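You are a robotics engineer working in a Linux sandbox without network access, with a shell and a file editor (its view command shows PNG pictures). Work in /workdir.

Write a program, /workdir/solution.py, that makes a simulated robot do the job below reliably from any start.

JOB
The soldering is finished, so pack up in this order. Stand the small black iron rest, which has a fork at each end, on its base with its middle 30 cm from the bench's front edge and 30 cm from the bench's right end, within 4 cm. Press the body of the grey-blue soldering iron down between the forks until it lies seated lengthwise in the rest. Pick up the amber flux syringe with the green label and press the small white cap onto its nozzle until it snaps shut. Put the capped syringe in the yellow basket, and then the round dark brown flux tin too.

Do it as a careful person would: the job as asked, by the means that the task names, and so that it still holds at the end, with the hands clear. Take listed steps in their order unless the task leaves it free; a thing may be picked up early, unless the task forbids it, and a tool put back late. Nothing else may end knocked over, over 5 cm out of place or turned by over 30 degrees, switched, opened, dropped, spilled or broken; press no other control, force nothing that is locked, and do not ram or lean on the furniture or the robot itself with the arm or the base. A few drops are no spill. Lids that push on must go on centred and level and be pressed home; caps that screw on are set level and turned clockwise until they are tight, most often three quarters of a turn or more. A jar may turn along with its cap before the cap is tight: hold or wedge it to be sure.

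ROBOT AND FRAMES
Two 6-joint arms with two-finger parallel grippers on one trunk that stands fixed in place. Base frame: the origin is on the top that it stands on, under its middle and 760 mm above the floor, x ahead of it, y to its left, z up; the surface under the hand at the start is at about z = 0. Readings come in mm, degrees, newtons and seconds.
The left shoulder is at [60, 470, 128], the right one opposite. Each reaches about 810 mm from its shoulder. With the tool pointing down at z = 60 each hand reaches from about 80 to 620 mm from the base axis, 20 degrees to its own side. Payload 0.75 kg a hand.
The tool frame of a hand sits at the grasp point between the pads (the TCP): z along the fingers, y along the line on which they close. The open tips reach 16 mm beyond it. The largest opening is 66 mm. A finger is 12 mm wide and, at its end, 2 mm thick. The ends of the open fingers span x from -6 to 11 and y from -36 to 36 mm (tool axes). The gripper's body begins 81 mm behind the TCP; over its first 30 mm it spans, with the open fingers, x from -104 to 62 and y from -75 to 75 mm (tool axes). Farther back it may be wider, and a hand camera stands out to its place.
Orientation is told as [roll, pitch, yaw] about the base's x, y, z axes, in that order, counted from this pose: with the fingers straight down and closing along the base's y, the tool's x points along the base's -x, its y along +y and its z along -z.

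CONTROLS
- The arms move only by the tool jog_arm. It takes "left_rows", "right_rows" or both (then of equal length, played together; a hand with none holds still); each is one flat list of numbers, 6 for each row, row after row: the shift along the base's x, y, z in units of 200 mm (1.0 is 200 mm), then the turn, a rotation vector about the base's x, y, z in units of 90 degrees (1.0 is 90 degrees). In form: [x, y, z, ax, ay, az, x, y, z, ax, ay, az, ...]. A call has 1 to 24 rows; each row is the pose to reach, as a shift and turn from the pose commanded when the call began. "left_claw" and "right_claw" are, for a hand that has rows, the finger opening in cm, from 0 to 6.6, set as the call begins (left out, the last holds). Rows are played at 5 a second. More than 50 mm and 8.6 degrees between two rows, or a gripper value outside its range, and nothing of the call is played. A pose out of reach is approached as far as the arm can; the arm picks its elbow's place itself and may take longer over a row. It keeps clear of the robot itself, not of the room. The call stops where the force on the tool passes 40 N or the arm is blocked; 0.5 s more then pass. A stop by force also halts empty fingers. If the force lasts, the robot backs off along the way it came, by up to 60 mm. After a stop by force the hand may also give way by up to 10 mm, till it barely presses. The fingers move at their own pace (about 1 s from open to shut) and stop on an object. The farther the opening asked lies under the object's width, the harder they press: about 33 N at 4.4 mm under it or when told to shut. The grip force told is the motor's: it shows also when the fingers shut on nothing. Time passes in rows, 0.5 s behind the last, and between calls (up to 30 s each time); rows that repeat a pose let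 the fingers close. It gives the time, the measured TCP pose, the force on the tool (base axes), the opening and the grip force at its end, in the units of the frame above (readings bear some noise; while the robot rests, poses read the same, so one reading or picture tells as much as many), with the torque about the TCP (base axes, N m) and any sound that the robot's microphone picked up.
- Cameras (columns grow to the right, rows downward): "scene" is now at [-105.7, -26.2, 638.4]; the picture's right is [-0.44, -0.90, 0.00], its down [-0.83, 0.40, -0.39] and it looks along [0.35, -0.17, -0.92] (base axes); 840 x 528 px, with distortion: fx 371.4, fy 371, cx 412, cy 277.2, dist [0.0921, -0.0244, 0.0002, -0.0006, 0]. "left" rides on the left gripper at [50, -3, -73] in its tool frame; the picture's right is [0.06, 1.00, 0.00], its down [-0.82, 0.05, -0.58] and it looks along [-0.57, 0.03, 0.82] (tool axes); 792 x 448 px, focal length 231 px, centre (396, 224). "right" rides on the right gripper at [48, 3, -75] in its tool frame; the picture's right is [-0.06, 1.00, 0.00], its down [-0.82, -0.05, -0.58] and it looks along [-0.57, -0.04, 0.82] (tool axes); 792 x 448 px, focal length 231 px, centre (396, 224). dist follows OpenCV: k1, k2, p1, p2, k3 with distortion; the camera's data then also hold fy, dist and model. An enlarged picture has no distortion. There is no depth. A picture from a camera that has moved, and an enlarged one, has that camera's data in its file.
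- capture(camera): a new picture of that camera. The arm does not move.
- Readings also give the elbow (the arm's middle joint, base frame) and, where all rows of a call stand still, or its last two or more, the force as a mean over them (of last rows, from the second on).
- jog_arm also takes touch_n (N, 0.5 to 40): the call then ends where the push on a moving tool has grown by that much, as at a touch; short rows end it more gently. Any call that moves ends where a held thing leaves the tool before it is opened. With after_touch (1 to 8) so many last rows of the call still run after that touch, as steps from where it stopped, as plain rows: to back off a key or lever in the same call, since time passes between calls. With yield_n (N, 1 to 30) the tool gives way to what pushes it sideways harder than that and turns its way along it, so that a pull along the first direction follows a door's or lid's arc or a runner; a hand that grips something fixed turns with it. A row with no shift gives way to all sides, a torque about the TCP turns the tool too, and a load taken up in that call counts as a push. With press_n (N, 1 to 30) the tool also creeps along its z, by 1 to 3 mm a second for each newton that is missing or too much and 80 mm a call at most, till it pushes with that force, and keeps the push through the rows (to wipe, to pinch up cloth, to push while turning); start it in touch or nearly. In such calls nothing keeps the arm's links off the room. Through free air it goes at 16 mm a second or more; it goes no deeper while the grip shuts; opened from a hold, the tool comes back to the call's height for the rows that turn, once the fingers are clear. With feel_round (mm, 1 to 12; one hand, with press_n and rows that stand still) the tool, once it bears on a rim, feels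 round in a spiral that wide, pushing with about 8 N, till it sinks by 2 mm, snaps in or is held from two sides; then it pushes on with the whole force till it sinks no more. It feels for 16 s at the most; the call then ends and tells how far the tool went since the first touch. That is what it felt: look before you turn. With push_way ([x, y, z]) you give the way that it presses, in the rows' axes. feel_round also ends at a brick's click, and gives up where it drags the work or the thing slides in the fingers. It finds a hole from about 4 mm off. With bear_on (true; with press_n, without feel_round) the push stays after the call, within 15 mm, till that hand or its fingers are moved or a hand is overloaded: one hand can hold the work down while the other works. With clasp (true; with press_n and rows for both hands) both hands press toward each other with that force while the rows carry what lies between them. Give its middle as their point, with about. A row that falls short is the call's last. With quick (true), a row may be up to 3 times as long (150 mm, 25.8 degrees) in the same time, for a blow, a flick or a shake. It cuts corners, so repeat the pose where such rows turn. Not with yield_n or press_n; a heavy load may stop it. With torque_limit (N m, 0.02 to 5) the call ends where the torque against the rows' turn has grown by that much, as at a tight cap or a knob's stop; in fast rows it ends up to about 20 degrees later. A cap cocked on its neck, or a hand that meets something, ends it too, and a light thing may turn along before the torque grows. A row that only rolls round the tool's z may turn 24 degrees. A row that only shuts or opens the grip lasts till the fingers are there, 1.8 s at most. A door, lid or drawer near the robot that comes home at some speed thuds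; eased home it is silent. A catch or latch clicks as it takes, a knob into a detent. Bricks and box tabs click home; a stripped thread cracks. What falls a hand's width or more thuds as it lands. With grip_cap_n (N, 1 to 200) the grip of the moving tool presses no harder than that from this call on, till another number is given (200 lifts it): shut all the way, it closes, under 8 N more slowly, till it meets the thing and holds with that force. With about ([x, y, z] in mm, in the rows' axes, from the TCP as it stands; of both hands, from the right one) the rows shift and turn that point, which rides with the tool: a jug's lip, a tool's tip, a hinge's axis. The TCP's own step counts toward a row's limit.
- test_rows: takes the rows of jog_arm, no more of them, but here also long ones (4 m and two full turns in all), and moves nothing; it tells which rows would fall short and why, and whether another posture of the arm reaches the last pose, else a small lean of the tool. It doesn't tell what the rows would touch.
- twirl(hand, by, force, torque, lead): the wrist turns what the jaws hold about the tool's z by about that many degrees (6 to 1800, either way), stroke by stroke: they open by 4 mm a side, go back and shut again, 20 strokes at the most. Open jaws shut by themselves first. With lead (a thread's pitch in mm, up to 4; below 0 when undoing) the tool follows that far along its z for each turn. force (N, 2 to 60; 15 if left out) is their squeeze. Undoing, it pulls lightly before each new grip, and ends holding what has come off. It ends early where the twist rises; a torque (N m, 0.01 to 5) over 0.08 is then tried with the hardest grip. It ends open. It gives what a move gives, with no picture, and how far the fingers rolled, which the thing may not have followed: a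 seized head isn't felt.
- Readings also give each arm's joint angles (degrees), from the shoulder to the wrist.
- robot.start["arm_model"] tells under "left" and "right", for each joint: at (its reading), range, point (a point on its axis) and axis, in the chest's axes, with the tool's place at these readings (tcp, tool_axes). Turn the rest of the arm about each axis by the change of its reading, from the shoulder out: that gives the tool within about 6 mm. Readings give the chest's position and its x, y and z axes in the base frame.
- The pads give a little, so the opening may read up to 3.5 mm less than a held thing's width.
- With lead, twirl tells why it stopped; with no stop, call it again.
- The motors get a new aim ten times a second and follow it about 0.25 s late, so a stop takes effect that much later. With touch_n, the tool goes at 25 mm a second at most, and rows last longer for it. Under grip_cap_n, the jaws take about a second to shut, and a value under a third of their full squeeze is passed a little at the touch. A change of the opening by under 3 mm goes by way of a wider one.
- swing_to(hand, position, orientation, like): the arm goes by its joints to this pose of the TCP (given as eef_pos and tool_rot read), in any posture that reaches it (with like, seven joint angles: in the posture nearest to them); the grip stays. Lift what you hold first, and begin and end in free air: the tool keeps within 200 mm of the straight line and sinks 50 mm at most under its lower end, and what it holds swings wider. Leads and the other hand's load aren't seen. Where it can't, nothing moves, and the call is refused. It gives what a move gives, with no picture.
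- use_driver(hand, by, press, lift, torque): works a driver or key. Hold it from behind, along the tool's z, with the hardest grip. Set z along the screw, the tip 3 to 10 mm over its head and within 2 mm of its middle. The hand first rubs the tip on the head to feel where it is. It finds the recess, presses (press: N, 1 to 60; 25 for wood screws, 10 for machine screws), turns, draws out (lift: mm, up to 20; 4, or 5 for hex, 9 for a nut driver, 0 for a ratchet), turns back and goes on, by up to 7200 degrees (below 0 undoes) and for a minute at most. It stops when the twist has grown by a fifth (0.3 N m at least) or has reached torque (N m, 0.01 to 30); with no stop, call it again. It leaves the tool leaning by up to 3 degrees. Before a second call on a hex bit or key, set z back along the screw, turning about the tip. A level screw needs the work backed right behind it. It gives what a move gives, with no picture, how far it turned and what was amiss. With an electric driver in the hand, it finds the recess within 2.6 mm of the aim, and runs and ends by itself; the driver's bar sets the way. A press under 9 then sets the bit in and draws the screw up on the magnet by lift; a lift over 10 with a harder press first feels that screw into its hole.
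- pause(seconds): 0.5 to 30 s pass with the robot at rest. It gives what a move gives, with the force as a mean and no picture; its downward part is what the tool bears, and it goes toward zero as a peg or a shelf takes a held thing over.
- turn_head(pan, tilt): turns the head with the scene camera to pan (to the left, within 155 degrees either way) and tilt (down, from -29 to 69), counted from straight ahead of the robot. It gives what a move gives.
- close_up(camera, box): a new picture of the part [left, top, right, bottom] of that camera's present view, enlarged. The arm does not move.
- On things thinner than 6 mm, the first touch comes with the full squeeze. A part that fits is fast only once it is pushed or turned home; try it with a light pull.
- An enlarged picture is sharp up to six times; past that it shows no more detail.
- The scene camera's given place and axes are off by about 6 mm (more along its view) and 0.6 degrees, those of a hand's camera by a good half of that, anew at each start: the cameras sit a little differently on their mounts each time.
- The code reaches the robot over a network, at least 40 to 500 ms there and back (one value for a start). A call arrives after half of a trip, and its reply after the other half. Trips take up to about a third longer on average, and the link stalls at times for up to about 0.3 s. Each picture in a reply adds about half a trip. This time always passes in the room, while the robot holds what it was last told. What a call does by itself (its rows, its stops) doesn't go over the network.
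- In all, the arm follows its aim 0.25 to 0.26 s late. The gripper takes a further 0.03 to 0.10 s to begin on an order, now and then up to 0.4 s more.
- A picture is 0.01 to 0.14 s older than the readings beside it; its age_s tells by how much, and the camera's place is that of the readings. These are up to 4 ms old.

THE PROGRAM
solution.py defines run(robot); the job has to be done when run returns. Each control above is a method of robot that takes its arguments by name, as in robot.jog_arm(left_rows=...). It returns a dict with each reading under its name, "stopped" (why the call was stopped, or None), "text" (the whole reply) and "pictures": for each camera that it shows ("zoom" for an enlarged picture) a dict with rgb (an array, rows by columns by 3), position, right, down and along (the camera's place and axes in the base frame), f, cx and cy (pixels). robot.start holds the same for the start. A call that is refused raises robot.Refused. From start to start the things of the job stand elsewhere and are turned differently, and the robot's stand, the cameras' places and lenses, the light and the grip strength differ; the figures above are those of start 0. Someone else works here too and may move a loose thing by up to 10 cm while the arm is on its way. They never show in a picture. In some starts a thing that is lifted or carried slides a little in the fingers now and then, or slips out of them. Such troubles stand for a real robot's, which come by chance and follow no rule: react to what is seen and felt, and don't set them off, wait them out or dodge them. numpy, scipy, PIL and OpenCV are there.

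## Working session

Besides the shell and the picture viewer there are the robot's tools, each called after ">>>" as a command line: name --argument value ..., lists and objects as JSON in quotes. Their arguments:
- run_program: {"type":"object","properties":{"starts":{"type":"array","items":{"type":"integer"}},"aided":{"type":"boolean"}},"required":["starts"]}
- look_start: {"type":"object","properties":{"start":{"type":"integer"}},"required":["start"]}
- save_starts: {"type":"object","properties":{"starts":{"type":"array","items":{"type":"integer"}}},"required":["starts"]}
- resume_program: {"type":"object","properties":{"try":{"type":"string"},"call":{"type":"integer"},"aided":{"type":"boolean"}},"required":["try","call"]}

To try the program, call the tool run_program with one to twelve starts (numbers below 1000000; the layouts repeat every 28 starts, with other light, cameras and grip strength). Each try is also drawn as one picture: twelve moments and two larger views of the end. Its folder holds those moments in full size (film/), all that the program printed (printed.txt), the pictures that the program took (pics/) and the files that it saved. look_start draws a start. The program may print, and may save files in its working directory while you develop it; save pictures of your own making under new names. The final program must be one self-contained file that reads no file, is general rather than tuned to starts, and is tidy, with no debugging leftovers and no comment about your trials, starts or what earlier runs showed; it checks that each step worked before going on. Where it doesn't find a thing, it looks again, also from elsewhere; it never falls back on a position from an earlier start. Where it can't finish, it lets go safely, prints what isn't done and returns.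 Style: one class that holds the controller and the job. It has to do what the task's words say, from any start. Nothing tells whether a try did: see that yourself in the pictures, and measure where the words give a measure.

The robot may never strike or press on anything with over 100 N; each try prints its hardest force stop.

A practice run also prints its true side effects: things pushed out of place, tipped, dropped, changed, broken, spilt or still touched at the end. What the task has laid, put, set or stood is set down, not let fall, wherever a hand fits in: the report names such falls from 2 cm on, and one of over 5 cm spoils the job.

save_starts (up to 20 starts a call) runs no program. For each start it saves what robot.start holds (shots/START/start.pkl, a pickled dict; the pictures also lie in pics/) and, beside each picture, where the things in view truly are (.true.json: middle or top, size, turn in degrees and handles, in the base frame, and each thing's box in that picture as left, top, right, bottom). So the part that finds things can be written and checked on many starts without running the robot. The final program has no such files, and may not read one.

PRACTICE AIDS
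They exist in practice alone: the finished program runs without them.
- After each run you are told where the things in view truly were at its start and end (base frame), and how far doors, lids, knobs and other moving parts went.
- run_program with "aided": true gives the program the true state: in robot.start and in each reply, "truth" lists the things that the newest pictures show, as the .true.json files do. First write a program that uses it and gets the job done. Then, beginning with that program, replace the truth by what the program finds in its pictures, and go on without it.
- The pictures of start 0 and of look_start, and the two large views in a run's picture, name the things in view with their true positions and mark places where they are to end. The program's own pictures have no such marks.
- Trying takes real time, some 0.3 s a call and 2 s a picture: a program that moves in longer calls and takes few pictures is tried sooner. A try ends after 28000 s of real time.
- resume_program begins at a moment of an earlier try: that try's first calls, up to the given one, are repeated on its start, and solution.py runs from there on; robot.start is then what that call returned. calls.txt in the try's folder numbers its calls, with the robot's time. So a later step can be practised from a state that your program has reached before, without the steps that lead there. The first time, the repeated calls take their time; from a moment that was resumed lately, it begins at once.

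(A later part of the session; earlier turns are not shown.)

```bash
cd /workdir && cat src/p2*.py
```

```text
    # ------------------------------------------------------------------ pictures

    def make_view(self, camera, picture):
        """A picture with its lens and with its camera's pose, as told and as corrected."""
        told = self.frame(picture['position'])
        told[:3, :3] = Rotation.from_matrix(np.column_stack([picture[k] for k in ('right', 'down', 'along')])).as_matrix()
        return self.corrected({'camera': camera, 'rgb': np.asarray(picture['rgb'], np.float32), 'told': told,
                               'focal': np.array([picture['f'], picture.get('fy', picture['f'])]),
                               'centre': np.array([picture['cx'], picture['cy']]) - 0.5, 'dist': picture.get('dist')})

    def corrected(self, view):
        """Bring the pose of a camera's newest view up to date with the calibration."""
        camera = view['camera']
        view['pose'] = view['told'] @ self.mount[camera]
        if camera in SIDE:
            view['pose'] = self.correction(camera, self.arm_error[camera]) @ view['pose']
        return view

    def capture(self, camera):
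        return self.make_view(camera, self.call('capture', camera=camera)['pictures'][camera])

    def close_up(self, view, point, radius):
        """An enlarged picture of the ball round a point, by the camera that has just taken the view."""
        middle = self.project(view, point)
        half = max(radius * view['focal'][0] / self.apply(inv(view['pose']), point)[2], view['rgb'].shape[0] / 12)
        size = view['rgb'].shape[1::-1]
        middle = np.clip(middle, 0, size)
        box = np.clip([middle - half, middle + half], 0, size).round().astype(int).ravel().tolist()
        return self.make_view(view['camera'], self.call('close_up', camera=view['camera'], box=box)['pictures']['zoom'])

    def look_round(self, pan, tilt):
        if norm(np.subtract(self.state['head pan, tilt'], (pan, tilt))) > 1:
            self.call('turn_head', pan=pan, tilt=tilt)
        return self.capture('scene')

    def project(self, view, points):
        local = self.apply(inv(view['pose']), points)
        flat = local[..., :2] / np.maximum(local[..., 2:], 1)
        if view['dist'] is not None:
            k1, k2, p1, p2, k3 = view['dist']
            square = np.minimum((flat ** 2).sum(-1, keepdims=True), 3)
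            flat = (flat * (1 + square * (k1 + square * (k2 + square * k3)) + 2 * (flat @ (p2, p1))[..., None])
                    + square * (p2, p1))
        return flat * view['focal'] + view['centre']

    @staticmethod
    def within(view, pixels):
        return ((pixels > 2) & (pixels < np.subtract(view['rgb'].shape[1::-1], 3))).all(-1)

    @staticmethod
    def sample(image, pixels):
        return cv2.remap(image, pixels.astype(np.float32), None, cv2.INTER_LINEAR, borderMode=cv2.BORDER_REPLICATE)

    @staticmethod
    def blur(image, sigma):
        return cv2.GaussianBlur(np.asarray(image, np.float32), (0, 0), sigma)

    @staticmethod
    def tones(rgb):
        """Brightness, warmth and greenness, on a logarithmic scale."""
        red, green, blue = np.moveaxis(np.log(rgb + 10), -1, 0)
        return np.stack([(red + green + blue) / 3, red - blue, green - (red + blue) / 2], -1)

    def from_above(self, view, cells, screens=()):
        """The view's colours at a grid of points, and which of them it shows beside the screening things."""
        pixels = self.project(view, cells)
        free = np.ones(view['rgb'].shape[:2], np.uint8)
        for pose, parts in screens:
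            for part in parts:
                points = self.apply(pose, part['points'])
                if self.apply(inv(view['pose']), points)[:, 2].min() > 1:
                    cv2.fillConvexPoly(free, cv2.convexHull(self.project(view, points).astype(np.int32)), 0)
        free = cv2.erode(free, np.ones((9, 9)))
        return self.sample(view['rgb'], pixels), self.within(view, pixels) & (self.sample(free, pixels) > 0)

    @staticmethod
    def window(point, radius):
        """The slices of the map that lie round a point."""
        middle = np.round(point[:2] - MAP_CORNER).astype(int)
        return tuple(slice(np.clip(m - radius, 0, size - 1), max(m + radius, 1)) for m, size in zip(middle, MAP_SIZE))

    # ------------------------------------------------------------------ calibration on the wood grain

    def usual_tones(self, rgb, mask):
        return np.median(self.tones(self.blur(rgb, 1.2))[mask], axis=0) if mask.any() else 0

    def grain_of(self, view, cells, likely):
        """The wood's pattern at a grid of points on the bench, and where it is seen; 'likely' marks mostly wood."""
        rgb, shown = self.from_above(view, cells, self.scenery())
        tones = self.tones(self.blur(rgb, 1.2)) - self.usual_tones(rgb, likely & shown)
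        usual, tolerance = COLOURS['wood']
        wood = shown & (abs(tones - usual) < tolerance).all(-1)
        wood = cv2.erode(cv2.medianBlur(wood.astype(np.uint8), 5), np.ones((5, 5)))

        def smooth(image, sigma):
            return self.blur(image * wood, sigma) / (self.blur(wood, sigma) + 1e-4)

        pattern = tones[..., 0] - smooth(tones[..., 0], 6)
        return (wood * pattern / np.sqrt(smooth(pattern ** 2, 8) + 2e-5)).astype(np.float32), wood > 0

    @staticmethod
    def match_grain(cells, pattern, reference, shared, reach, stride):
        """Patches of one pattern: their places, their places in the other, and how sure each axis is."""
        half, found = 17, []
        cover = cv2.blur(shared.astype(np.float32), (2 * half + 1, 2 * half + 1))
        edge = half + reach
        for i, j in product(*(range(edge, size - edge, stride) for size in shared.shape)):
            if cover[i, j] < 0.7:
                continue
            scores = cv2.matchTemplate(reference[i - edge:i + edge + 1, j - edge:j + edge + 1],
                                       pattern[i - half:i + half + 1, j - half:j + half + 1], cv2.TM_CCORR_NORMED)
            _, best, _, (b, a) = cv2.minMaxLoc(scores)
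            if best > 0.5 and 0 < a < 2 * reach and 0 < b < 2 * reach:
                before, after = scores[(a - 1, a), (b, b - 1)], scores[(a + 1, a), (b, b + 1)]
                sharpness = 2 * best - before - after + 1e-6
                shift = np.subtract((a, b), reach) + (after - before) / (2 * sharpness)
                found.append([cells[i, j], cells[i, j] + (*shift, 0), (*np.sqrt(sharpness * 10), 0)])
        return np.reshape(found, (-1, 3, 3)).transpose(1, 0, 2)

    @staticmethod
    def on_bench(pose, rays):
        """Where rays, given in the frame of a camera with this pose, meet the bench."""
        rays = rays @ pose[:3, :3].T
        return pose[:3, 3] - rays * pose[2, 3] / rays[:, 2:]

    def calibrate_head(self):
        """Find the head camera's mount that makes its views of the bench agree, and map the grain."""
        views = [self.look_round(*head) for head in SURVEY_VIEWS]
        beside_mast = (abs(self.cells[..., 0] - 30) < 70) & (abs(abs(self.cells[..., 1]) - 200) < 120)
        mount = np.zeros(6)

        def disagreement(guess):
            poses = [view['told'] @ self.frame(guess[:3], guess[3:]) for view in views]
            gaps = [((self.on_bench(pose, rays) - self.on_bench(poses[-1], others)) * weights).ravel()
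                    for pose, (rays, others, weights) in zip(poses, pairs)]
            return np.concatenate([*gaps, guess / (25, 25, 40, 3, 3, 3)])

        for reach, scales in ((36, (8, 2, 0.5)), (5, (0.2,)), (0, ())):
            for view in views:
                view['pose'] = view['told'] @ self.frame(mount[:3], mount[3:])
            patterns, woods = zip(*(self.grain_of(view, self.cells, beside_mast) for view in views))
            pairs = []
            for view, pattern, wood in zip(views[:-1] if reach else (), patterns, woods):
                here, there, weights = self.match_grain(self.cells, pattern, patterns[-1], wood & woods[-1], reach, 18)
                pairs.append((self.apply(inv(view['pose']), here), self.apply(inv(views[-1]['pose']), there), weights))
            for scale in scales:
                mount = least_squares(disagreement, mount, loss='cauchy', f_scale=scale).x
        self.mount['scene'] = self.frame(mount[:3], mount[3:])
        self.wood = np.any(woods, axis=0)
        self.grain = (np.sum(patterns, axis=0) / np.maximum(np.sum(woods, axis=0), 1)).astype(np.float32)

    def register(self, view):
        """Correct an arm's model by the grain in its hand's view, as a Kalman filter; note in the view if that worked."""
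        hand = view['camera']
        known, mounted = self.arm_error[hand], view['told'] @ self.mount[hand]
        prior = np.linalg.cholesky(inv(self.arm_covariance[hand] + np.diag(0.08 * ARM_DOUBT) ** 2)).T
        window = self.window(view['pose'][:3, 3], 330)
        cells = self.cells[window]

        def gaps(error):
            return (self.on_bench(self.correction(hand, error) @ mounted, rays) - there) * weights

        def misfit(error, scale):
            off = gaps(error)
            off /= 0.3 * np.hypot(1, norm(off, axis=1, keepdims=True) / scale)
            return np.r_[off.ravel(), prior @ (error - known)]

        for reach, scales in ((14, (6, 2)) if known.any() else (40, (20, 6, 2)), (6, (1,)), (4, (0.5,))):
            pattern, wood = self.grain_of(self.corrected(view), cells, self.wood[window])
            here, there, weights = self.match_grain(cells, pattern, self.grain[window], wood & self.wood[window], reach, 13)
            rays = self.apply(inv(view['pose']), here)
            for scale in scales:
                solution = least_squares(misfit, self.arm_error[hand], args=(scale,))
                self.arm_error[hand] = solution.x
        view['placed'] = sum(norm(gaps(solution.x), axis=1) < 0.5) >= max(25, 0.6 * len(rays))
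        if view['placed']:
            self.arm_covariance[hand] = inv(solution.jac.T @ solution.jac)
        else:
            self.arm_error[hand] = known
        self.corrected(view)

    def look(self, hand):
        view = self.capture(hand)
        self.register(view)
        return view

    def calibrate_hand(self, view):
        """Find a hand camera's mount from the fingers in its view, then the arm's errors."""
        hand = view['camera']
        told = self.reading(hand)
        fingers = self.fingers(self.opening(hand))
        seen, quality = told, 0
        for spread in ((5, 5, 7, 0, 0, 0), (2, 2, 2, 0.2, 0.2, 0.2)):
            seen, quality = self.fit(fingers[:2], seen, [{**view, 'pose': view['told']}], spread, [(seen, fingers[2:])])
        if quality > 0.6:
            self.mount[hand] = inv(view['told']) @ told @ inv(seen) @ view['told']
            self.register(view)

    # ------------------------------------------------------------------ fitting outlines

    def hidden(self, eye, points, pose, part, margin):
        """Which points have a convex part, grown by margin, between them and the eye."""
        planes, local = part['planes'], inv(pose)
        start = self.apply(local, eye) @ planes[:, :3].T + planes[:, 3] - margin
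        end = self.apply(local, points) @ planes[:, :3].T + planes[:, 3] - margin
        crossing = start / np.where(start == end, 1e-9, start - end)
        enters = np.where(end <= start, crossing, 0).max(1).clip(0)
        return enters < np.where(end > start, crossing, 1).min(1).clip(None, 1)

    def outline(self, parts, pose, view, screens):
        """Points on the visible outlines of the parts, and the outlines' normals in the picture."""
        points, normals = [], []
        spacing = norm(np.ptp(np.vstack([part['points'] for part in parts]), axis=0)) ** 0.5 / 7
        for part in parts:
            corners = self.apply(pose, part['points'])
            ring = corners[cv2.convexHull(self.project(view, corners).astype(np.float32), returnPoints=False).ravel()]
            ring = np.vstack([ring, ring[0]])
            run = np.r_[0, np.cumsum(norm(np.diff(ring, axis=0), axis=1))]
            marks = np.arange(spacing / 2, run[-1], spacing)
            points.append(np.column_stack([np.interp(marks, run, column) for column in ring.T]))
            along = np.diff(self.project(view, ring), axis=0)[np.searchsorted(run, marks) - 1]
            normals.append(along[:, ::-1] * (1, -1) / (norm(along, axis=1, keepdims=True) + 1e-9))
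        points, normals = np.vstack(points), np.vstack(normals)
        visible = self.within(view, self.project(view, points))
        for place, screen, margin in [(pose, parts, -0.2), *((*screen, 0.7) for screen in screens)]:
            for part in screen:
                visible &= ~self.hidden(view['pose'][:3, 3], points, place, part, margin)
        return points[visible], normals[visible]

    def edge_profiles(self, points, normals, pose, view, reach, tolerance):
        """For each outline point: how edge-like the view is along its normal, and how a change of pose moves it."""
        scale = view['focal'][0] / np.median(self.apply(inv(view['pose']), points)[:, 2])
        step = max(0.5, 0.12 * scale)
        count = int(min(reach * scale / step, 300)) + 6
        pixels = self.project(view, points)
        lines = pixels[:, None] + normals[:, None] * step * np.arange(-count, count + 1)[:, None]
        sideways = normals[:, None, ::-1] * (2 * step, -2 * step)
        image = self.blur(view['rgb'], 1.2 * step)
        tones = self.tones(np.mean([self.sample(image, lines + k * sideways) for k in (-1, 0, 1)], axis=0))
        change = np.pad(norm((tones[:, 4:] - tones[:, :-4]) * (1, 1.25, 2.5), axis=2), ((0, 0), (2, 2)))
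        peaks = (change >= cv2.dilate(change, np.ones((1, 5)))) * change ** 3 / (change ** 3 + 0.09 ** 3)
        width = max(tolerance * scale / step, 1.8)
        profiles = np.max([np.roll(peaks, k, axis=1) * np.exp(-0.5 * (k / width) ** 2)
                           for k in range(-int(2.5 * width), int(2.5 * width) + 1)], axis=0)
        profiles[:, (0, -1)] = 0
        local = self.apply(inv(pose), points)
        slopes = [((self.project(view, self.apply(pose @ self.frame(d[:3], d[3:]), local)) - pixels) * normals).sum(1)
                  for d in np.eye(6) * 0.1]
        return profiles.astype(np.float32), np.array(slopes) / (0.1 * step)

    def fit(self, parts, pose, views, spread, screens):
        """The pose near a guess at which the parts' outlines lie on edges, and the share of them that does.

        The spread tells how far the guess may be off, as shifts and turns along the guess's own axes.
        """
        guess, spread, total, quality = pose, np.array(spread, float), np.zeros(6), 0.0
        for share, tolerance in ((1, 1.0), (0.4, 0.6), (0.15, 0.4)):
            reach = 3 + 3 * share * spread.max()
            outlines = [self.outline(parts, pose, view, screens) for view in views]
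            evidence = [self.edge_profiles(points, normals, pose, view, reach, tolerance)
                        for view, (points, normals) in zip(views, outlines) if len(points)]
            count = sum(len(profiles) for profiles, _ in evidence)
            if count < 12:
                return guess, 0.0
            mean, scatter = np.zeros(6), np.diag(spread * share)
            for _ in range(7):
                tries = mean + self.random.normal(size=(1200, len(scatter))) @ scatter
                scores = sum(self.sample(profiles, np.dstack(np.broadcast_arrays(
                    tries @ slopes + profiles.shape[1] // 2, np.arange(len(profiles))))).sum(1)
                    for profiles, slopes in evidence) / count
                best = np.argsort(0.004 * (((total + tries) / (spread + 1e-9)) ** 2).sum(1) - scores)[:40]
                mean, quality = tries[best[:5]].mean(0), scores[best[0]]
                scatter = (tries[best] - mean) / np.sqrt(len(best))
            total += mean
            pose = guess @ self.frame(total[:3], total[3:])
        return pose, float(quality)

    @staticmethod
    def best(fits):
        return max(fits, key=lambda found: found[1])
```

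```bash
cd /workdir && cat src/p3*.py
```

```text
    # ------------------------------------------------------------------ finding things

    def likeness(self, view, height, colour):
        """How much every second cell of the map, raised to a height, has a colour: from 0 to 1."""
        cells, hands = self.cells[::2, ::2], self.scenery(*self.places)
        rgb, shown = self.from_above(view, cells, hands)
        wood = self.usual_tones(rgb, self.wood[::2, ::2] & shown)
        rgb, shown = self.from_above(view, cells + (0, 0, height), hands)
        usual, tolerance = COLOURS[colour]
        off = (self.tones(self.blur(rgb, 1.2)) - wood - usual) / tolerance
        return (shown / (1 + np.square(np.square(off)).sum(-1))).astype(np.float32)

    def candidates(self, name, view):
        """Up to five poses on the bench at which the view has the colours of a thing, each with a score."""
        middle, top, radius, least, patches = LOOKS[name]
        cells = self.cells[::2, ::2]
        reach = int(max(np.hypot(high, half) for _, _, high, half in patches) / 2) + 8
        offsets = 2.0 * np.moveaxis(np.mgrid[-reach:reach + 1, -reach:reach + 1, :1], 0, -1)[:, :, 0]
        yaws = np.arange(0, 360, 360 if name in ROUND else 7.5)
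        scores = np.zeros((len(yaws), *cells.shape[:2]), np.float32)
        for colour, low, high, half in patches:
            likeness = self.likeness(view, top, colour)
            for score, yaw in zip(scores, yaws):
                x, y, _ = np.moveaxis(self.apply(self.frame(turn=(0, 0, -yaw)), offsets), -1, 0)
                beyond = norm((np.array([low - x, x - high, abs(y) - half]) + radius).clip(0), axis=0) - radius
                patch, border = abs(beyond + 7) <= 7, abs(beyond - 8) < 5
                score += cv2.filter2D(likeness, -1, patch / patch.sum() - border / border.sum()) / len(patches)
        scores *= (self.apply(inv(self.corner), cells)[..., :2] > 0).all(-1)
        if name == 'cap':
            scores *= self.blur(self.wood[::2, ::2], 12) > 0.25
        found = []
        for _ in range(5):
            turn, i, j = np.unravel_index(scores.argmax(), scores.shape)
            if scores[turn, i, j] > least:
                found.append((self.frame(cells[i, j] + (0, 0, middle), (0, 0, yaws[turn])), scores[turn, i, j]))
            scores[:, norm(cells - cells[i, j], axis=-1) < 1.5 * reach] = 0
        return found

    def measure(self, name, pose, view, doubt, rise=0, tilt=0):
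        """Fit a thing at rest; its place and heading are known to 'doubt', its height to 'rise' and its lean to 'tilt'."""
        spread = np.array([(doubt, doubt, rise), (tilt, tilt, 0 if name in ROUND else doubt)]) @ np.square(pose[:3, :3])
        return self.fit(self.shapes[name], pose, [view], spread.ravel(), self.scenery(name))

    def enlarge(self, view, name, pose):
        size = max(norm(part['points'], axis=1).max() for part in self.shapes[name])
        return self.close_up(view, pose[:3, 3], size + 10)

    def measure_any_way(self, name, pose, view, doubt):
        """Fit a thing as it is guessed and end for end, and a cap that has fallen also on its side."""
        guesses = [pose, *(pose @ self.frame((x, 0, 0), (0, 0, 180)) for x in ((0, -12) if name == 'rest' else (0,)))]
        if name == 'cap' and name in self.dropped:
            guesses = [self.frame(pose[:3, 3], (0, 0, yaw)) @ self.frame(turn=(roll - self.rolls[name], 0, 0))
                       for roll, yaw in [(0, 0), *product([90], TURNS)]]
        return self.best(self.measure(name, guess, view, doubt) for guess in guesses)

    def note_place(self, name, pose):
        """Note a thing's pose; of a lying thing, whichever side is up counts as its top."""
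        roll = 90 * round(np.degrees(np.arctan2(pose[2, 1], pose[2, 2])) / 90) if abs(pose[2, 0]) < 0.8 else 0
        self.places[name] = pose @ self.frame(turn=(-roll, 0, 0))
        self.roll_shape(name, roll)

    def accept(self, name, view, pose, quality):
        """Say if a fit is good enough; if so, note the thing's place and the view that shows it."""
        if quality > FAR_FIT[name]:
            self.note_place(name, pose)
            self.sightings[name] = view
        return quality > FAR_FIT[name]

    def spot(self, name, view):
        """Say if a new view shows a thing on the bench, and note its place."""
        fits = [(*self.measure_any_way(name, pose, view, 4), score) for pose, score in self.candidates(name, view)
                if all(self.gap(place, parts, pose[None, :3, 3]) > 2 for place, parts in self.scenery(name))]
        for pose, *_ in sorted(fits, key=lambda found: -found[1] - found[2])[:2]:
            detail = self.enlarge(view, name, pose)
            if self.accept(name, detail, *self.measure_any_way(name, pose, detail, 3)):
                return True
        return False

    def find(self, name):
        return any(self.spot(name, self.look_round(*head)) for head in SEARCH_VIEWS)

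    def seek(self, name):
        """Look from the empty hands for a thing that the head has not found."""
        for hand, x in product(SIDE, (100, 300)):
            if name not in self.places and not self.loads[hand]:
                self.travel(hand, self.pointing_down((x, -170 * SIDE[hand], 180), 180 + 60 * SIDE[hand]))
                self.spot(name, self.look(hand))
                self.park(hand)
        self.require(name in self.places, f'the {name} cannot be found')

    def confirm(self, name, pose, least):
        """Say if the head camera sees a thing at least this well at about a pose, if one is given, and note its place."""
        if pose is None:
            return False
        detail = self.enlarge(self.look_round(*SEARCH_VIEWS[0]), name, pose)
        pose, quality = self.measure(name, pose, detail, 3)
        return quality > least and self.accept(name, detail, pose, quality)

    def review(self, views):
        """Find anew any loose thing at whose place one of the views shows bare wood."""
        wood = np.max([self.blur(self.likeness(view, 8, 'wood'), 2) for view in views], axis=0)
        for name in [name for name in WIDTH if name in self.places]:
            if wood.flat[norm(self.cells[::2, ::2] - self.places[name][:3, 3], axis=-1).argmin()] > 0.7:
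                self.find(name)

    def find_corner(self):
        """The pose of the bench's front right corner, with x leading away from the front edge."""
        wood = self.cells[self.wood]
        white = self.likeness(self.look_round(*SEARCH_VIEWS[0]), 0, 'white') > 0.2
        top = self.cells[self.wood | white.repeat(2, axis=0).repeat(2, axis=1)]
        marks = np.arange(-700, 0, 3)

        def longest_edge(points, yaw):
            counts = np.histogram(points @ self.frame(turn=(0, 0, yaw))[:3, 0], marks)[0]
            rises = counts[2:] - counts[:-2]
            return rises.max(), marks[rises.argmax() + 1], yaw

        _, front, yaw = max(longest_edge(wood, yaw) for yaw in np.arange(-20, 20.1, 0.5))
        _, end, _ = longest_edge(top, yaw + 90)
        return self.frame(turn=(0, 0, yaw)) @ self.frame((front, end, 0))

    def map_basket(self, views):
        """Points on whatever all views show to lie across the basket's rim, and the area of yellow that they show."""
        level, cells = RIM_HEIGHT + 6, self.apply(inv(self.places['basket']), self.cells[::2, ::2]) * (1, 1, 0)
        beyond = self.outside(self.shapes['basket'][-1], cells + (0, 0, RIM_HEIGHT))
        pile, area = beyond < 45, 0
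        for view in views:
            rgb, shown = self.from_above(view, self.cells[::2, ::2] + (0, 0, level), self.scenery(*self.places))
            yellowness = (rgb[..., :2].min(-1) - rgb[..., 2]) * shown * (beyond < 45)
            yellow = yellowness >= 0.5 * np.percentile(yellowness[beyond < 1], 90)
            bench = (self.likeness(view, level, 'wood') + self.likeness(view, level, 'white') > 0.4) & (beyond > 1)
            blocked = ~yellow & ~bench & shown & (beyond < 45)
            labels = cv2.connectedComponents(blocked.astype(np.uint8))[1]
            large = blocked & (np.bincount(labels.ravel())[labels] > 60)
            pile &= ~shown | (cv2.morphologyEx(large.astype(np.uint8), cv2.MORPH_CLOSE, np.ones((5, 5))) > 0)
            area += 4 * yellow[beyond < 1].sum()
        broad = cv2.morphologyEx(pile.astype(np.uint8), cv2.MORPH_OPEN, np.ones((15, 15))) > 0
        layers = ((pile, RIM_HEIGHT), (pile, (RIM_HEIGHT + PILE_HEIGHT) / 2), (broad, PILE_HEIGHT))
        return np.vstack([cells[mask] + (0, 0, height) for mask, height in layers]), area

    def find_stowed_syringe(self, views):
        """The syringe's pose in the basket, near where it was left: it is bluer than the basket, and redder but for its label."""
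        basket, marks = self.places['basket'], np.outer(np.arange(-40, 55, 7.2), (1, 0, 0))
        reds = np.select([abs(marks[:, 0] - 3) < 18, abs(marks[:, 0]) < 36], [-1, 1])
        feet = np.array(list(product(range(-88, 89, 4), range(-32, 33, 4), [12])))
        leans = [self.frame(turn=(0, 0, yaw)) @ self.frame(turn=(0, -rise, 0)) @ self.frame((43, 0, 0))
                 for yaw, rise in product(range(0, 360, 6), range(0, 73, 6))]
        hues = [np.log((rgb[..., ::2] + 10) / (rgb[..., 1:2] + 10)) for rgb in (self.blur(view['rgb'], 2.5) for view in views)]

        def hues_at(points):
            return np.array([self.sample(hue, self.project(view, self.apply(basket, points))) for hue, view in zip(hues, views)])

        def best_foot(lean):
            points = feet[:, None] + self.apply(lean, marks)
            seen = (hues_at(points) - yellow).clip((-0.25, 0), (0.25, 0.6)).sum(0)
            possible = (self.outside(self.shapes['hollow'][0], points[:, -1]) < 0) & (abs(feet[:, 0] + lean[0, 3] - left_at) < 50)
            scores = possible * (seen[..., 0] @ reds + 0.4 * seen[..., 1].sum(1))
            return basket @ self.frame(feet[scores.argmax()]) @ lean, scores.max()

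        left_at = self.stowed['syringe'][0, 3]
        yellow = np.median(hues_at(feet[None, abs(feet[:, 0] - left_at) < 50]), axis=2, keepdims=True)
        guesses = sorted(map(best_foot, leans), key=lambda found: -found[1])[:40]
        screens = [(basket, self.shapes['long walls'])]
        pose, _ = self.best(self.fit(self.shapes['syringe'], guess, views, (2, 2, 2, 0, 3, 3), screens) for guess, _ in guesses)
        return inv(basket) @ pose

    def map_bare(self):
        """The cells of the bench that hold nothing, or just the things of the job."""
        view = self.look_round(*SEARCH_VIEWS[0])
        things = [(pose, self.shapes[name]) for name, pose in self.places.items() if name in WIDTH]
        covered = self.from_above(view, self.cells)[1] & ~self.from_above(view, self.cells, things)[1]
        bare = cv2.morphologyEx((self.wood | covered).astype(np.uint8), cv2.MORPH_CLOSE, np.ones((15, 15)))
        return bare * (self.apply(inv(self.corner), self.cells)[..., :2] > 20).all(-1)

    def spots(self, radius, near):
        """Points with that much bare bench round them, those near a pose first."""
        spots = self.cells[::25, ::25][cv2.distanceTransform(self.bare, cv2.DIST_L2, 3)[::25, ::25] > radius]
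        return spots[norm(spots - near[:3, 3], axis=1).argsort()]
```

```bash
cd /workdir && cat src/p4*.py
```

```text
    # ------------------------------------------------------------------ planning

    def obstacles(self, *skip):
        """Points on all but the things and hands to skip."""
        items = self.scenery(*skip)
        for hand in (hand for hand in SIDE if hand not in skip):
            items += zip(self.links(hand, self.solve(hand, self.pose(hand))), (self.shapes['forearm'], self.shapes['wrist']))
        return np.vstack([self.apply(self.places['basket'], self.pile), *(self.apply(pose, self.skin(parts)) for pose, parts in items)])

    def hand_shape(self, opening, loads):
        held = [{**part, 'held': True} for name, pose in loads.items() for part in self.moved(pose, self.shapes[name])]
        return [*self.fingers(opening), *self.shapes['wrist'], *held]

    def lowest(self, pose, parts):
        return min(self.apply(pose, part['points'])[:, 2].min() for part in parts)

    def clearance(self, hand, pose, parts, obstacles):
        """The room that a forearm and its hand have at a pose; a fence keeps them before the mast and off the arms' bases."""
        if any(norm(self.step_to(pose, barred)) < 12 for barred in self.barred):
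            return 0
        elbow = self.links(hand, self.solve(hand, pose))[0]
        return min(self.lowest(pose, self.shapes['wrist']), self.gap(pose, parts, obstacles),
                   self.gap(pose, [part for part in parts if 'held' not in part], self.fence),
                   *(self.gap(elbow, self.shapes['forearm'], points) for points in (obstacles, self.fence)))

    def easiest(self, options, least=0.1):
        """The choice that leaves joints and hands the most room, early ones preferred; None if none has the least share.

        Each option is a choice and its stations; a station is what clearance() takes.
        """
        best = None
        for choice, stations in options:
            ease = 1
            for hand, pose, *_ in stations:
                if ease > least:
                    ease = min(ease, self.joint_room(hand, pose))
            for station in stations:
                if ease > least:
                    ease = min(ease, self.clearance(*station) / SAFE_GAP)
            if ease > least:
                best, least = choice, ease + 0.1
            if least >= 1:
                break
        return best

    def nearest_first(self, options):
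        """Options in the order of how high their first two stations are, and how far joints and loads have to move."""
        poses = {hand: self.pose(hand) for hand in SIDE}
        joints = {hand: self.solve(hand, poses[hand]) for hand in SIDE}

        def effort(hand, pose, *_):
            carried = len(self.loads[hand]) * norm(pose[:3, 3] - poses[hand][:3, 3])
            return norm(self.solve(hand, pose) - joints[hand]) + pose[2, 3] + 0.5 * carried

        return sorted(options, key=lambda option: sum(effort(*station) for station in option[1][:2]))

    @staticmethod
    def eased(count):
        """Shares of a way that takes 'count' steps at full pace, with a gentle start and end."""
        paces = np.convolve(np.ones(int(count) + 1), (1, 1, 1, 0.3))
        return np.cumsum(paces) / paces.sum()

    def arc(self, hand, start, end):
        """Poses close together on the way from one set of joint angles to another."""
        poses = [self.links(hand, joints)[1] for joints in np.linspace(start, end, 11)]
        steps = np.array([self.step_to(*pair) for pair in zip(poses, poses[1:])])
        count = 10 * max(norm(steps[:, :3], axis=1).max() / 28, norm(steps[:, 3:], axis=1).max() / 6.5)
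        return [self.links(hand, start + share * (end - start))[1] for share in self.eased(count)]

    def detours(self, hand, start, end):
        """Ways between two poses, as sets of joint angles: lifted, drawn inward or through chance points; short and low first."""
        low, high = np.array([JOINT_LOW + 3, JOINT_HIGH - 3]) + self.arm_error[hand][:6]

        def way(lift, pull):
            corners = []
            for pose in (start, end):
                inward = (SHOULDER[hand] - pose[:3, 3])[:2]
                rise = max(0, min(start[2, 3], end[2, 3]) + lift - pose[2, 3])
                corners.append(self.solve(hand, self.frame((*inward * pull / norm(inward), rise)) @ pose).clip(low, high))
            return np.array([self.solve(hand, start), *corners, self.solve(hand, end)])

        def bent(joints):
            joints = np.insert(joints, 2, self.random.uniform(joints[1:3].min(0), joints[1:3].max(0)), axis=0)
            for corner, size in zip(joints[1:4], self.random.uniform((0, 0.7, 0), 1)):
                pose = self.stepped(self.links(hand, corner)[1], size * self.random.normal(0, (35, 35, 15, 10, 10, 15)))
                corner[:] = self.solve(hand, pose).clip(low, high)
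            return joints

        def effort(joints):
            joints = np.linspace(joints[:-1], joints[1:], 4, axis=1).reshape(-1, 6)
            tips = np.array([self.links(hand, angles)[1][:3, 3] for angles in joints])
            return norm(np.diff(np.hstack([tips, joints]), axis=0), axis=1).sum() + 3 * tips[:, 2].max()

        ways = [way(lift, pull) for lift, pull in product(range(0, 251, 25), (0, 50, 100, 160))]
        yield from ways[:12:4]
        for count in (10, 20, 40):
            yield from sorted(ways + [bent(joints) for joints in ways[4:32] * count], key=effort)

    def route(self, hand, end, parts):
        """The first clear way to a pose, as legs of poses; it may come close to things only near its ends."""
        start, obstacles = self.pose(hand), self.obstacles(hand)

        def room(pose):
            return min(self.clearance(hand, pose, parts, obstacles), self.lowest(pose, parts))

        def spare(pose):
            return room(pose) - min(1.3 * SAFE_GAP, *(gap - 2 + 0.15 * norm(pose[:3, 3] - point) for point, gap in ends))

        ends, best, best_spare = [(pose[:3, 3], room(pose)) for pose in (start, end)], None, -SAFE_GAP
        for way in self.detours(hand, start, end):
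            legs = [self.arc(hand, *pair) for pair in zip(way, way[1:]) if not np.allclose(*pair, atol=0.05)]
            least = 0
            for pose in (pose for leg in legs for pose in leg):
                if least > best_spare:
                    least = min(least, spare(pose))
            if least > best_spare:
                best, best_spare = legs, least + 3
            if best_spare >= 0:
                break
        if best is None:
            self.barred.append(end)
        self.require(best is not None, f'the {hand} hand has no clear way')
        return best

    # ------------------------------------------------------------------ moving

    def rows(self, hand, start, aims):
        """The argument that commands a hand from one set of joint angles through others."""
        first, *ends = (self.links(hand, joints)[1] @ self.frame(-TCP_TO_TIPS) for joints in (start, *aims))
        return {f'{hand}_rows': np.ravel([self.step_to(first, end) / ROW_UNITS for end in ends]).tolist()}

    def in_reach(self, hand, pose):
        """Say if the robot's own checks allow a hand to go to a pose close by."""
        return 'every row is in reach' in self.robot.test_rows(**self.rows(hand, self.joints(hand), [self.motors(hand, pose)]))['text']

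    def drive(self, hand, aims, **options):
        """Command sets of joint angles that lie close together, and wait for the arm."""
        last = self.joints(hand) + self.lead[hand]
        for batch in (aims[first:first + 21] for first in range(0, len(aims), 21)):
            stopped = self.call('jog_arm', **self.rows(hand, last, [*batch, batch[-1], batch[-1]]), **options)['stopped']
            last = self.joints(hand) if stopped else batch[-1]
            self.lead[hand] = last - self.joints(hand)
            self.require(not stopped, f'the {hand} arm was {stopped}')
            self.require(not self.slipped(hand), f'the load of the {hand} hand has slipped')

    @staticmethod
    def dead_band(joints):
        """The least and the greatest lead of each joint's command at which friction holds the joint still."""
        shoulder, forearm = np.radians(np.cumsum(joints[1:3]))
        reach = (UPPER_ARM @ (np.cos(shoulder), 0, np.sin(shoulder)) + FOREARM * np.sin(forearm)) / 1000
        sag = np.array([0, 1.25 - 4.3 * reach, 0.1 - 1.4 * reach, 0, 0, 0])
        friction = np.array([0.1, 0.25 + 1.9 * reach, 0.42, 0.22, 0.26, 0.05])
        return sag - friction, sag + friction

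    def follow(self, hand, poses):
        """Move through poses that lie close together, leading each joint by its sag and friction."""
        path = np.array([self.motors(hand, pose) for pose in (self.pose(hand), *poses)])
        path += self.joints(hand) - path[0]
        leads = [np.clip(self.lead[hand], *self.dead_band(path[0]))]
        for before, joints in zip(path, path[1:]):
            leads.append(np.clip(leads[-1] + 12 * (joints - before), *self.dead_band(joints)))
        self.lead[hand] = leads[0]
        self.drive(hand, path[1:] + leads[1:])
        self.lead[hand] = np.where(np.ptp(path, axis=0) > 0.5, leads[-1], self.lead[hand])

    def slide(self, hand, end, stride=10):
        """Move straight to a pose."""
        start = self.pose(hand)
        step = self.step_to(start, end)
        count = max(norm(step[:3]) / stride, norm(step[3:]) / 4)
        self.follow(hand, [self.stepped(start, share * step) for share in self.eased(count)])

    def settle(self, hand, pose, tolerance=1.0):
        """Move straight to a pose, and make up for what the soft joints leave undone unless the hand bears on something."""
        for _ in range(4):
            error = self.step_to(self.pose(hand), pose)
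            if norm(error[:3] / tolerance) < 1 and norm(error[3:]) < 2:
                return
            self.slide(hand, pose)
            arrived = norm(self.step_to(self.pose(hand), pose)[:3]) < 13
            if not arrived:
                self.barred.append(pose)
            self.require(arrived, f'the {hand} hand is held up')
            if norm(self.state[f'{hand}_wrist_force']) > 20:
                return

    def press(self, hand, force):
        """Press straight down on what the hand or its load touches, with about this many newtons, and ease off."""
        joints = self.joints(hand)
        heights = np.array([self.links(hand, joints + turn)[1][2, 3] for turn in np.eye(7, 6) * 0.1])
        levers = (heights[-1] - heights[:-1]) / np.radians(0.1) / 1000
        start = joints + self.lead[hand]
        self.drive(hand, np.linspace(start, start + force * levers / STIFFNESS, 6)[1:])
        joints = self.joints(hand)
        self.drive(hand, joints + np.linspace(self.lead[hand], np.mean(self.dead_band(joints), axis=0), 4)[1:])

    def feel(self, hand, force, **options):
        """Let the hand creep forward till it presses with this force."""
        self.call('jog_arm', **{f'{hand}_rows': [0] * 36}, press_n=force, **options)
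        self.lead[hand] = np.zeros(6)

    def travel(self, hand, pose):
        """Move by a clear way to a pose, which is where the hand returns to after any trouble close by."""
        self.retreat.pop(hand, None)
        for leg in self.route(hand, pose, self.hand_shape(self.opening(hand), self.loads[hand])):
            self.follow(hand, leg)
        self.retreat[hand] = pose

    def back_off(self, hand, pose):
        self.retreat.pop(hand, None)
        self.slide(hand, pose)

    def set_claw(self, hand, opening):
        self.drive(hand, [self.joints(hand) + self.lead[hand]], **{f'{hand}_claw': min(opening, 66) / 10})

    def park(self, hand):
        """Take a hand out of the way of the other and of the head camera; a load stays low over the bare bench."""
        pose = self.pointing_down(SHOULDER[hand] + (170, 110 * SIDE[hand], 50), 180 + 33 * SIDE[hand])
        if self.loads[hand]:
            parts, obstacles = self.hand_shape(self.opening(hand), self.loads[hand]), self.obstacles(hand)
            spots = sorted(self.spots(25, self.pose(hand)), key=lambda spot: -min(norm(spot - SHOULDER[hand] * (1, -1, 0)), 830))
            height = CARRY - self.lowest(self.pointing_down((0, 0, 0), 0), parts)
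            poses = (self.pointing_down(spot + (0, 0, height), 120 * SIDE[hand] + turn) for spot in spots for turn in TURNS[:13])
            pose = self.easiest((pose, [(hand, pose, parts, obstacles)]) for pose in poses)
            self.require(pose is not None, f'there is no room for the {hand} hand to wait')
        if norm(self.step_to(self.pose(hand), pose)) > SAFE_GAP:
            self.travel(hand, pose)

    @staticmethod
    def require(condition, trouble):
        if not condition:
            raise RuntimeError(trouble)
```

```bash
cd /workdir && cat src/p5*.py
```

```text
    # ------------------------------------------------------------------ picking up and setting down

    def grips(self, name, pitches=(0, 7, -7, 15, -15), leans=(0,), shifts=(0,), lifts=(0,)):
        """Hand poses in a thing's own frame that take it off the bench; they pitch about the line on which they close."""
        xs, z, yaws = GRIPS[name]
        yaws = [yaw for yaw in yaws if yaw % 90 == 0 or self.rolls[name] % 180 == 0]
        return [self.pointing_down((x + shift, 0, z + lift), yaw, pitch) @ self.frame(turn=(lean, 0, 0))
                for lean, lift, pitch, shift, x, yaw in product(leans, lifts, pitches, shifts, xs, yaws)]

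    def over_grip(self, name, grip, height=0):
        """The hand's pose that high over a grip on a thing, such that the open fingers stay off the bench."""
        pose, bench = self.places[name] @ grip, min(3, self.lowest(self.places[name], self.shapes[name]))
        return self.raised(pose, height + max(0, bench + 1.2 - self.lowest(pose, self.fingers(OPENING[name]))))

    def stations(self, hand, name, loads, *skip):
        """A function that gives the stations of a hand that comes down to a pose to take or leave a thing."""
        obstacles, parts = self.obstacles(hand, name, *skip), self.hand_shape(OPENING[name], loads)
        return lambda pose: [(hand, self.raised(pose, height), parts, obstacles) for height in (0, HOVER)]

    def choose_grip(self, hand, name, grips, least=0.1, skip=()):
        stations = self.stations(hand, name, {}, *skip, *(each for each in SIDE if not self.loads[each]))
        return self.easiest(((grip, stations(self.over_grip(name, grip))) for grip in grips), least)

    def measure_propped(self, name, view):
        """Fit a thing that may lie on another or on its side, by this view and the one in which it was found."""
        pose, sighting = self.places[name], self.sightings.pop(name)
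        if name == 'cap':
            return self.measure_any_way(name, pose, self.enlarge(view, name, pose), 3)
        ray = (sighting['pose'] - pose)[:3, 3]
        rolls = (0, 30, -30, 60, -60, 90) if name in SPARE_SHIFTS else (0, 15, -15)
        guesses = [self.frame(ray * height / ray[2]) @ pose @ self.frame(turn=(0, pitch, 0)) @ self.frame(turn=(roll, 0, 0))
                   for height, pitch, roll in product((2, 10, 18, 26), (0, 10, -10), rolls)]
        for spread in ((3, 3, 3, 8, 4, 4), (2, 2, 2, 4, 2, 2)):
            fits = [self.fit(self.shapes[name], guess, [sighting, view], spread, self.scenery(*self.places)) for guess in guesses]
            guesses = [pose for pose, _ in sorted(fits, key=lambda found: -found[1])[:5]]
        return self.fit(self.shapes[name], guesses[0], [view], np.ones(6), self.scenery(name))

    def remeasure(self, name, view):
        """Measure a thing from close by, and make sure that it is still there; if the cap is not, it may have tumbled."""
        pose, quality = self.measure(name, self.places[name], view, 3, 1 if view['placed'] and name != 'rest' else 3, 0.3)
        if name in self.sightings and name in WIDTH and (quality < NEAR_FIT[name] + 0.1 or name in self.dropped):
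            propped, better = self.measure_propped(name, view)
            pose, quality = self.best([(pose, quality), (propped, better + (0.05 if name in self.dropped else -0.05))])
        if name == 'cap' and quality <= NEAR_FIT[name]:
            self.dropped.add(name)
        self.require(quality > NEAR_FIT[name], f'the {name} is not where it was')
        self.sightings.pop(name, None)
        self.note_place(name, pose)

    def measure_load(self, name, view):
        """Measure how a thing lies in the hand that took the view, where it may have slid or pivoted; say if that worked."""
        hand = view['camera']
        pose, parts, screens = self.pose(hand), self.moved(self.loads[hand][name], self.shapes[name]), self.scenery(name)
        spread, turns = ((2, 1.5, 1, 0, 0, 0), (0,)) if name == 'cap' else ((3, 1.5, 2, 2, 4, 2), (0, -15, 15))
        fits = [self.fit(parts, pose @ self.frame((x, 0, z), (0, turn, 0)), [view], spread, screens)
                for x, z, turn in product((0, -7, 7), (0, 4), turns)]
        slid, better = self.best(fits)
        seen, quality = self.best([fits[0], (slid, better - 0.1)])
        if quality > 0.35:
            self.loads[hand][name] = inv(pose) @ seen @ self.loads[hand][name]
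        return quality > 0.35

    def check_load(self, name, view):
        self.require(self.measure_load(name, view), f'the {name} is not in the hand as it was')

    def grasp(self, hand, width):
        """Shut the fingers; unless they meet something of about this width, open them again."""
        opening = self.opening(hand)
        self.set_claw(hand, 0)
        self.gripped[hand] = width
        holding = abs(self.opening(hand) - width) < 5.5
        if not holding:
            self.set_claw(hand, opening)
        self.require(holding, f'the {hand} hand missed its grip')

    def approach(self, hand, name, grip, height):
        """Bring a hand that high over a grip, with an idle hand out of its way, and measure the thing from there."""
        for other in SIDE:
            if other != hand and not self.loads[other]:
                self.park(other)
        self.set_claw(hand, OPENING[name])
        self.travel(hand, self.over_grip(name, grip, height))
        self.remeasure(name, self.look(hand))

    def pick(self, hand, name, grip):
        self.approach(hand, name, grip, HOVER)
        self.settle(hand, self.over_grip(name, grip, CARRY), 2.5)
        self.remeasure(name, self.look(hand))
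        self.settle(hand, self.over_grip(name, grip), (2, 2, 0.9))
        self.grasp(hand, WIDTH[name])
        self.loads[hand][name] = inv(self.pose(hand)) @ self.places.pop(name)
        self.dropped.discard(name)
        self.slide(hand, self.raised(self.pose(hand), CARRY))
        view = self.look(hand)
        self.check_load(name, view)
        self.review([view, self.look_round(*SEARCH_VIEWS[0])])

    def aim(self, hand, name, goal, height=0):
        """The pose at which a hand holds its load that high over a goal."""
        return self.raised(goal, height) @ inv(self.loads[hand][name])

    def set_down(self, hand, name, goal):
        """Carry a load to a pose on the bench and let it touch there; by feel, if it is not seen how it lies in the hand."""
        self.travel(hand, self.aim(hand, name, goal, CARRY))
        if self.measure_load(name, self.look(hand)):
            self.settle(hand, self.aim(hand, name, goal, 8), 3)
            self.slide(hand, self.aim(hand, name, goal, -1), 4)
            self.press(hand, 2)
        else:
            self.feel(hand, 2, push_way=[0, 0, -1])

    def let_go(self, hand, name, sink=0):
        """Open the hand, lift it off its load, which has that far to sink, and see that the load stays."""
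        self.places[name] = self.raised(self.held(hand, name), -sink)
        self.loads[hand].clear()
        self.set_claw(hand, OPENING[name])
        self.back_off(hand, self.raised(self.pose(hand), HOVER))
        self.remeasure(name, self.look(hand))

    def lay_aside(self, hand, taker='right', grips=()):
        """Lay what a hand holds on a free spot near by, where the taker can use one of the grips, if any are given."""
        for name in list(self.loads[hand]):
            own, takers = self.stations(hand, name, self.loads[hand]), self.stations(taker, name, {}, hand)
            heading = self.heading(self.pointing_down((0, 0, 0), self.heading(self.pose(hand))) @ self.loads[hand][name])
            goals = (self.frame(spot + (0, 0, LOOKS[name][0] + 3), (0, 0, heading + turn))
                     for spot in self.spots(50, self.pose(hand)) for turn in TURNS[:13])
            goal = self.easiest((goal, own(self.aim(hand, name, goal)) + further)
                                for goal in goals for further in [takers(goal @ grip) for grip in grips] or [[]])
            self.require(goal is not None, f'there is no room to lay the {name} down')
            self.set_down(hand, name, goal)
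            self.let_go(hand, name, 2)
            self.park(hand)

    def take(self, hand, name, grips):
        self.make_handy(hand, name, grips)
        grip = self.choose_grip(hand, name, grips)
        self.require(grip is not None, f'there is no way to take the {name}')
        self.pick(hand, name, grip)

    def spare_grip(self, name):
        """A free hand and a grip with which it can move a thing, at worst brushing the job's other things; or None."""
        for skip, hand in product(((), WIDTH), (hand for hand in SIDE if not self.loads[hand])):
            leans = (0,) if name in ROUND else (0, 12, -12, 18, -18, 24, -24)
            grips = self.grips(name, (0, 15, -15, 30, -30), leans, (0, *SPARE_SHIFTS.get(name, ())), (0, 4))
            grip = self.choose_grip(hand, name, grips, 0.2, skip)
            if grip is not None:
                return hand, name, grip
        return None

    def make_handy(self, taker, name, grips):
        """Find a thing, and see from well above how it lies if it fell; move it if the taker has too little room for the grips."""
        self.seek(name)
        if name in self.dropped and name in self.sightings and (spare := self.spare_grip(name)):
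            self.approach(*spare, HOVER + CARRY)
        if self.choose_grip(taker, name, grips, 0.4) is None and (spare := self.spare_grip(name)):
            self.pick(*spare)
            self.lay_aside(spare[0], taker, [grip for grip in grips if np.isclose(grip[2, 2], grips[0][2, 2])])

    def hand_over(self, name, grips, width):
        """Pass a thing from the right hand to the left, which takes it across that width with one of the grips."""
        giver, laden = self.hand_shape(OPENING[name], {}), self.hand_shape(OPENING[name], self.loads['right'])
        taker, obstacles, pairs = self.hand_shape(width + PLAY, {}), self.obstacles(*SIDE), []
        for grip in grips:
            other = self.loads['right'][name] @ grip
            if self.gap(other, taker, self.skin(giver)) > SAFE_GAP / 2:
                between = np.eye(4)
                between[:3, :3] = Rotation.align_vectors([(0, 0, 1), other[:3, 2]], [(1, 0, 1), (-1, 0, 1)])[0].as_matrix()
                pairs.append((grip, inv(between), inv(between) @ other))

        def options():
            for height, spot, yaw in product((40, 70, 100, 150), self.spots(40, self.frame((150, 0, 0)))[:150:2], range(0, 181, 20)):
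                middle = self.pointing_down(spot + (0, 0, height), yaw)
                for grip, right, left in ((grip, middle @ right, middle @ left) for grip, right, left in pairs):
                    yield (grip, right), [('left', left, taker, obstacles), ('right', right, laden, obstacles),
                                          ('left', self.backed(left), taker, obstacles), ('right', self.backed(right), giver, obstacles)]

        plan = self.easiest(self.nearest_first(options()))
        self.require(plan, f'there is no room to hand the {name} over')
        grip, pose = plan
        self.set_claw('left', width + PLAY)
        self.travel('right', pose)
        self.travel('left', self.backed(self.held('right', name) @ grip))
        self.check_load(name, self.look('right'))
        self.look('left')
        self.settle('left', self.held('right', name) @ grip, 1.5)
        self.grasp('left', width)
        self.loads['left'][name] = inv(self.pose('left')) @ self.held('right', name)
        self.loads['right'].clear()
        self.set_claw('right', OPENING[name])
        self.back_off('right', self.backed(self.pose('right')))
        self.park('right')
```

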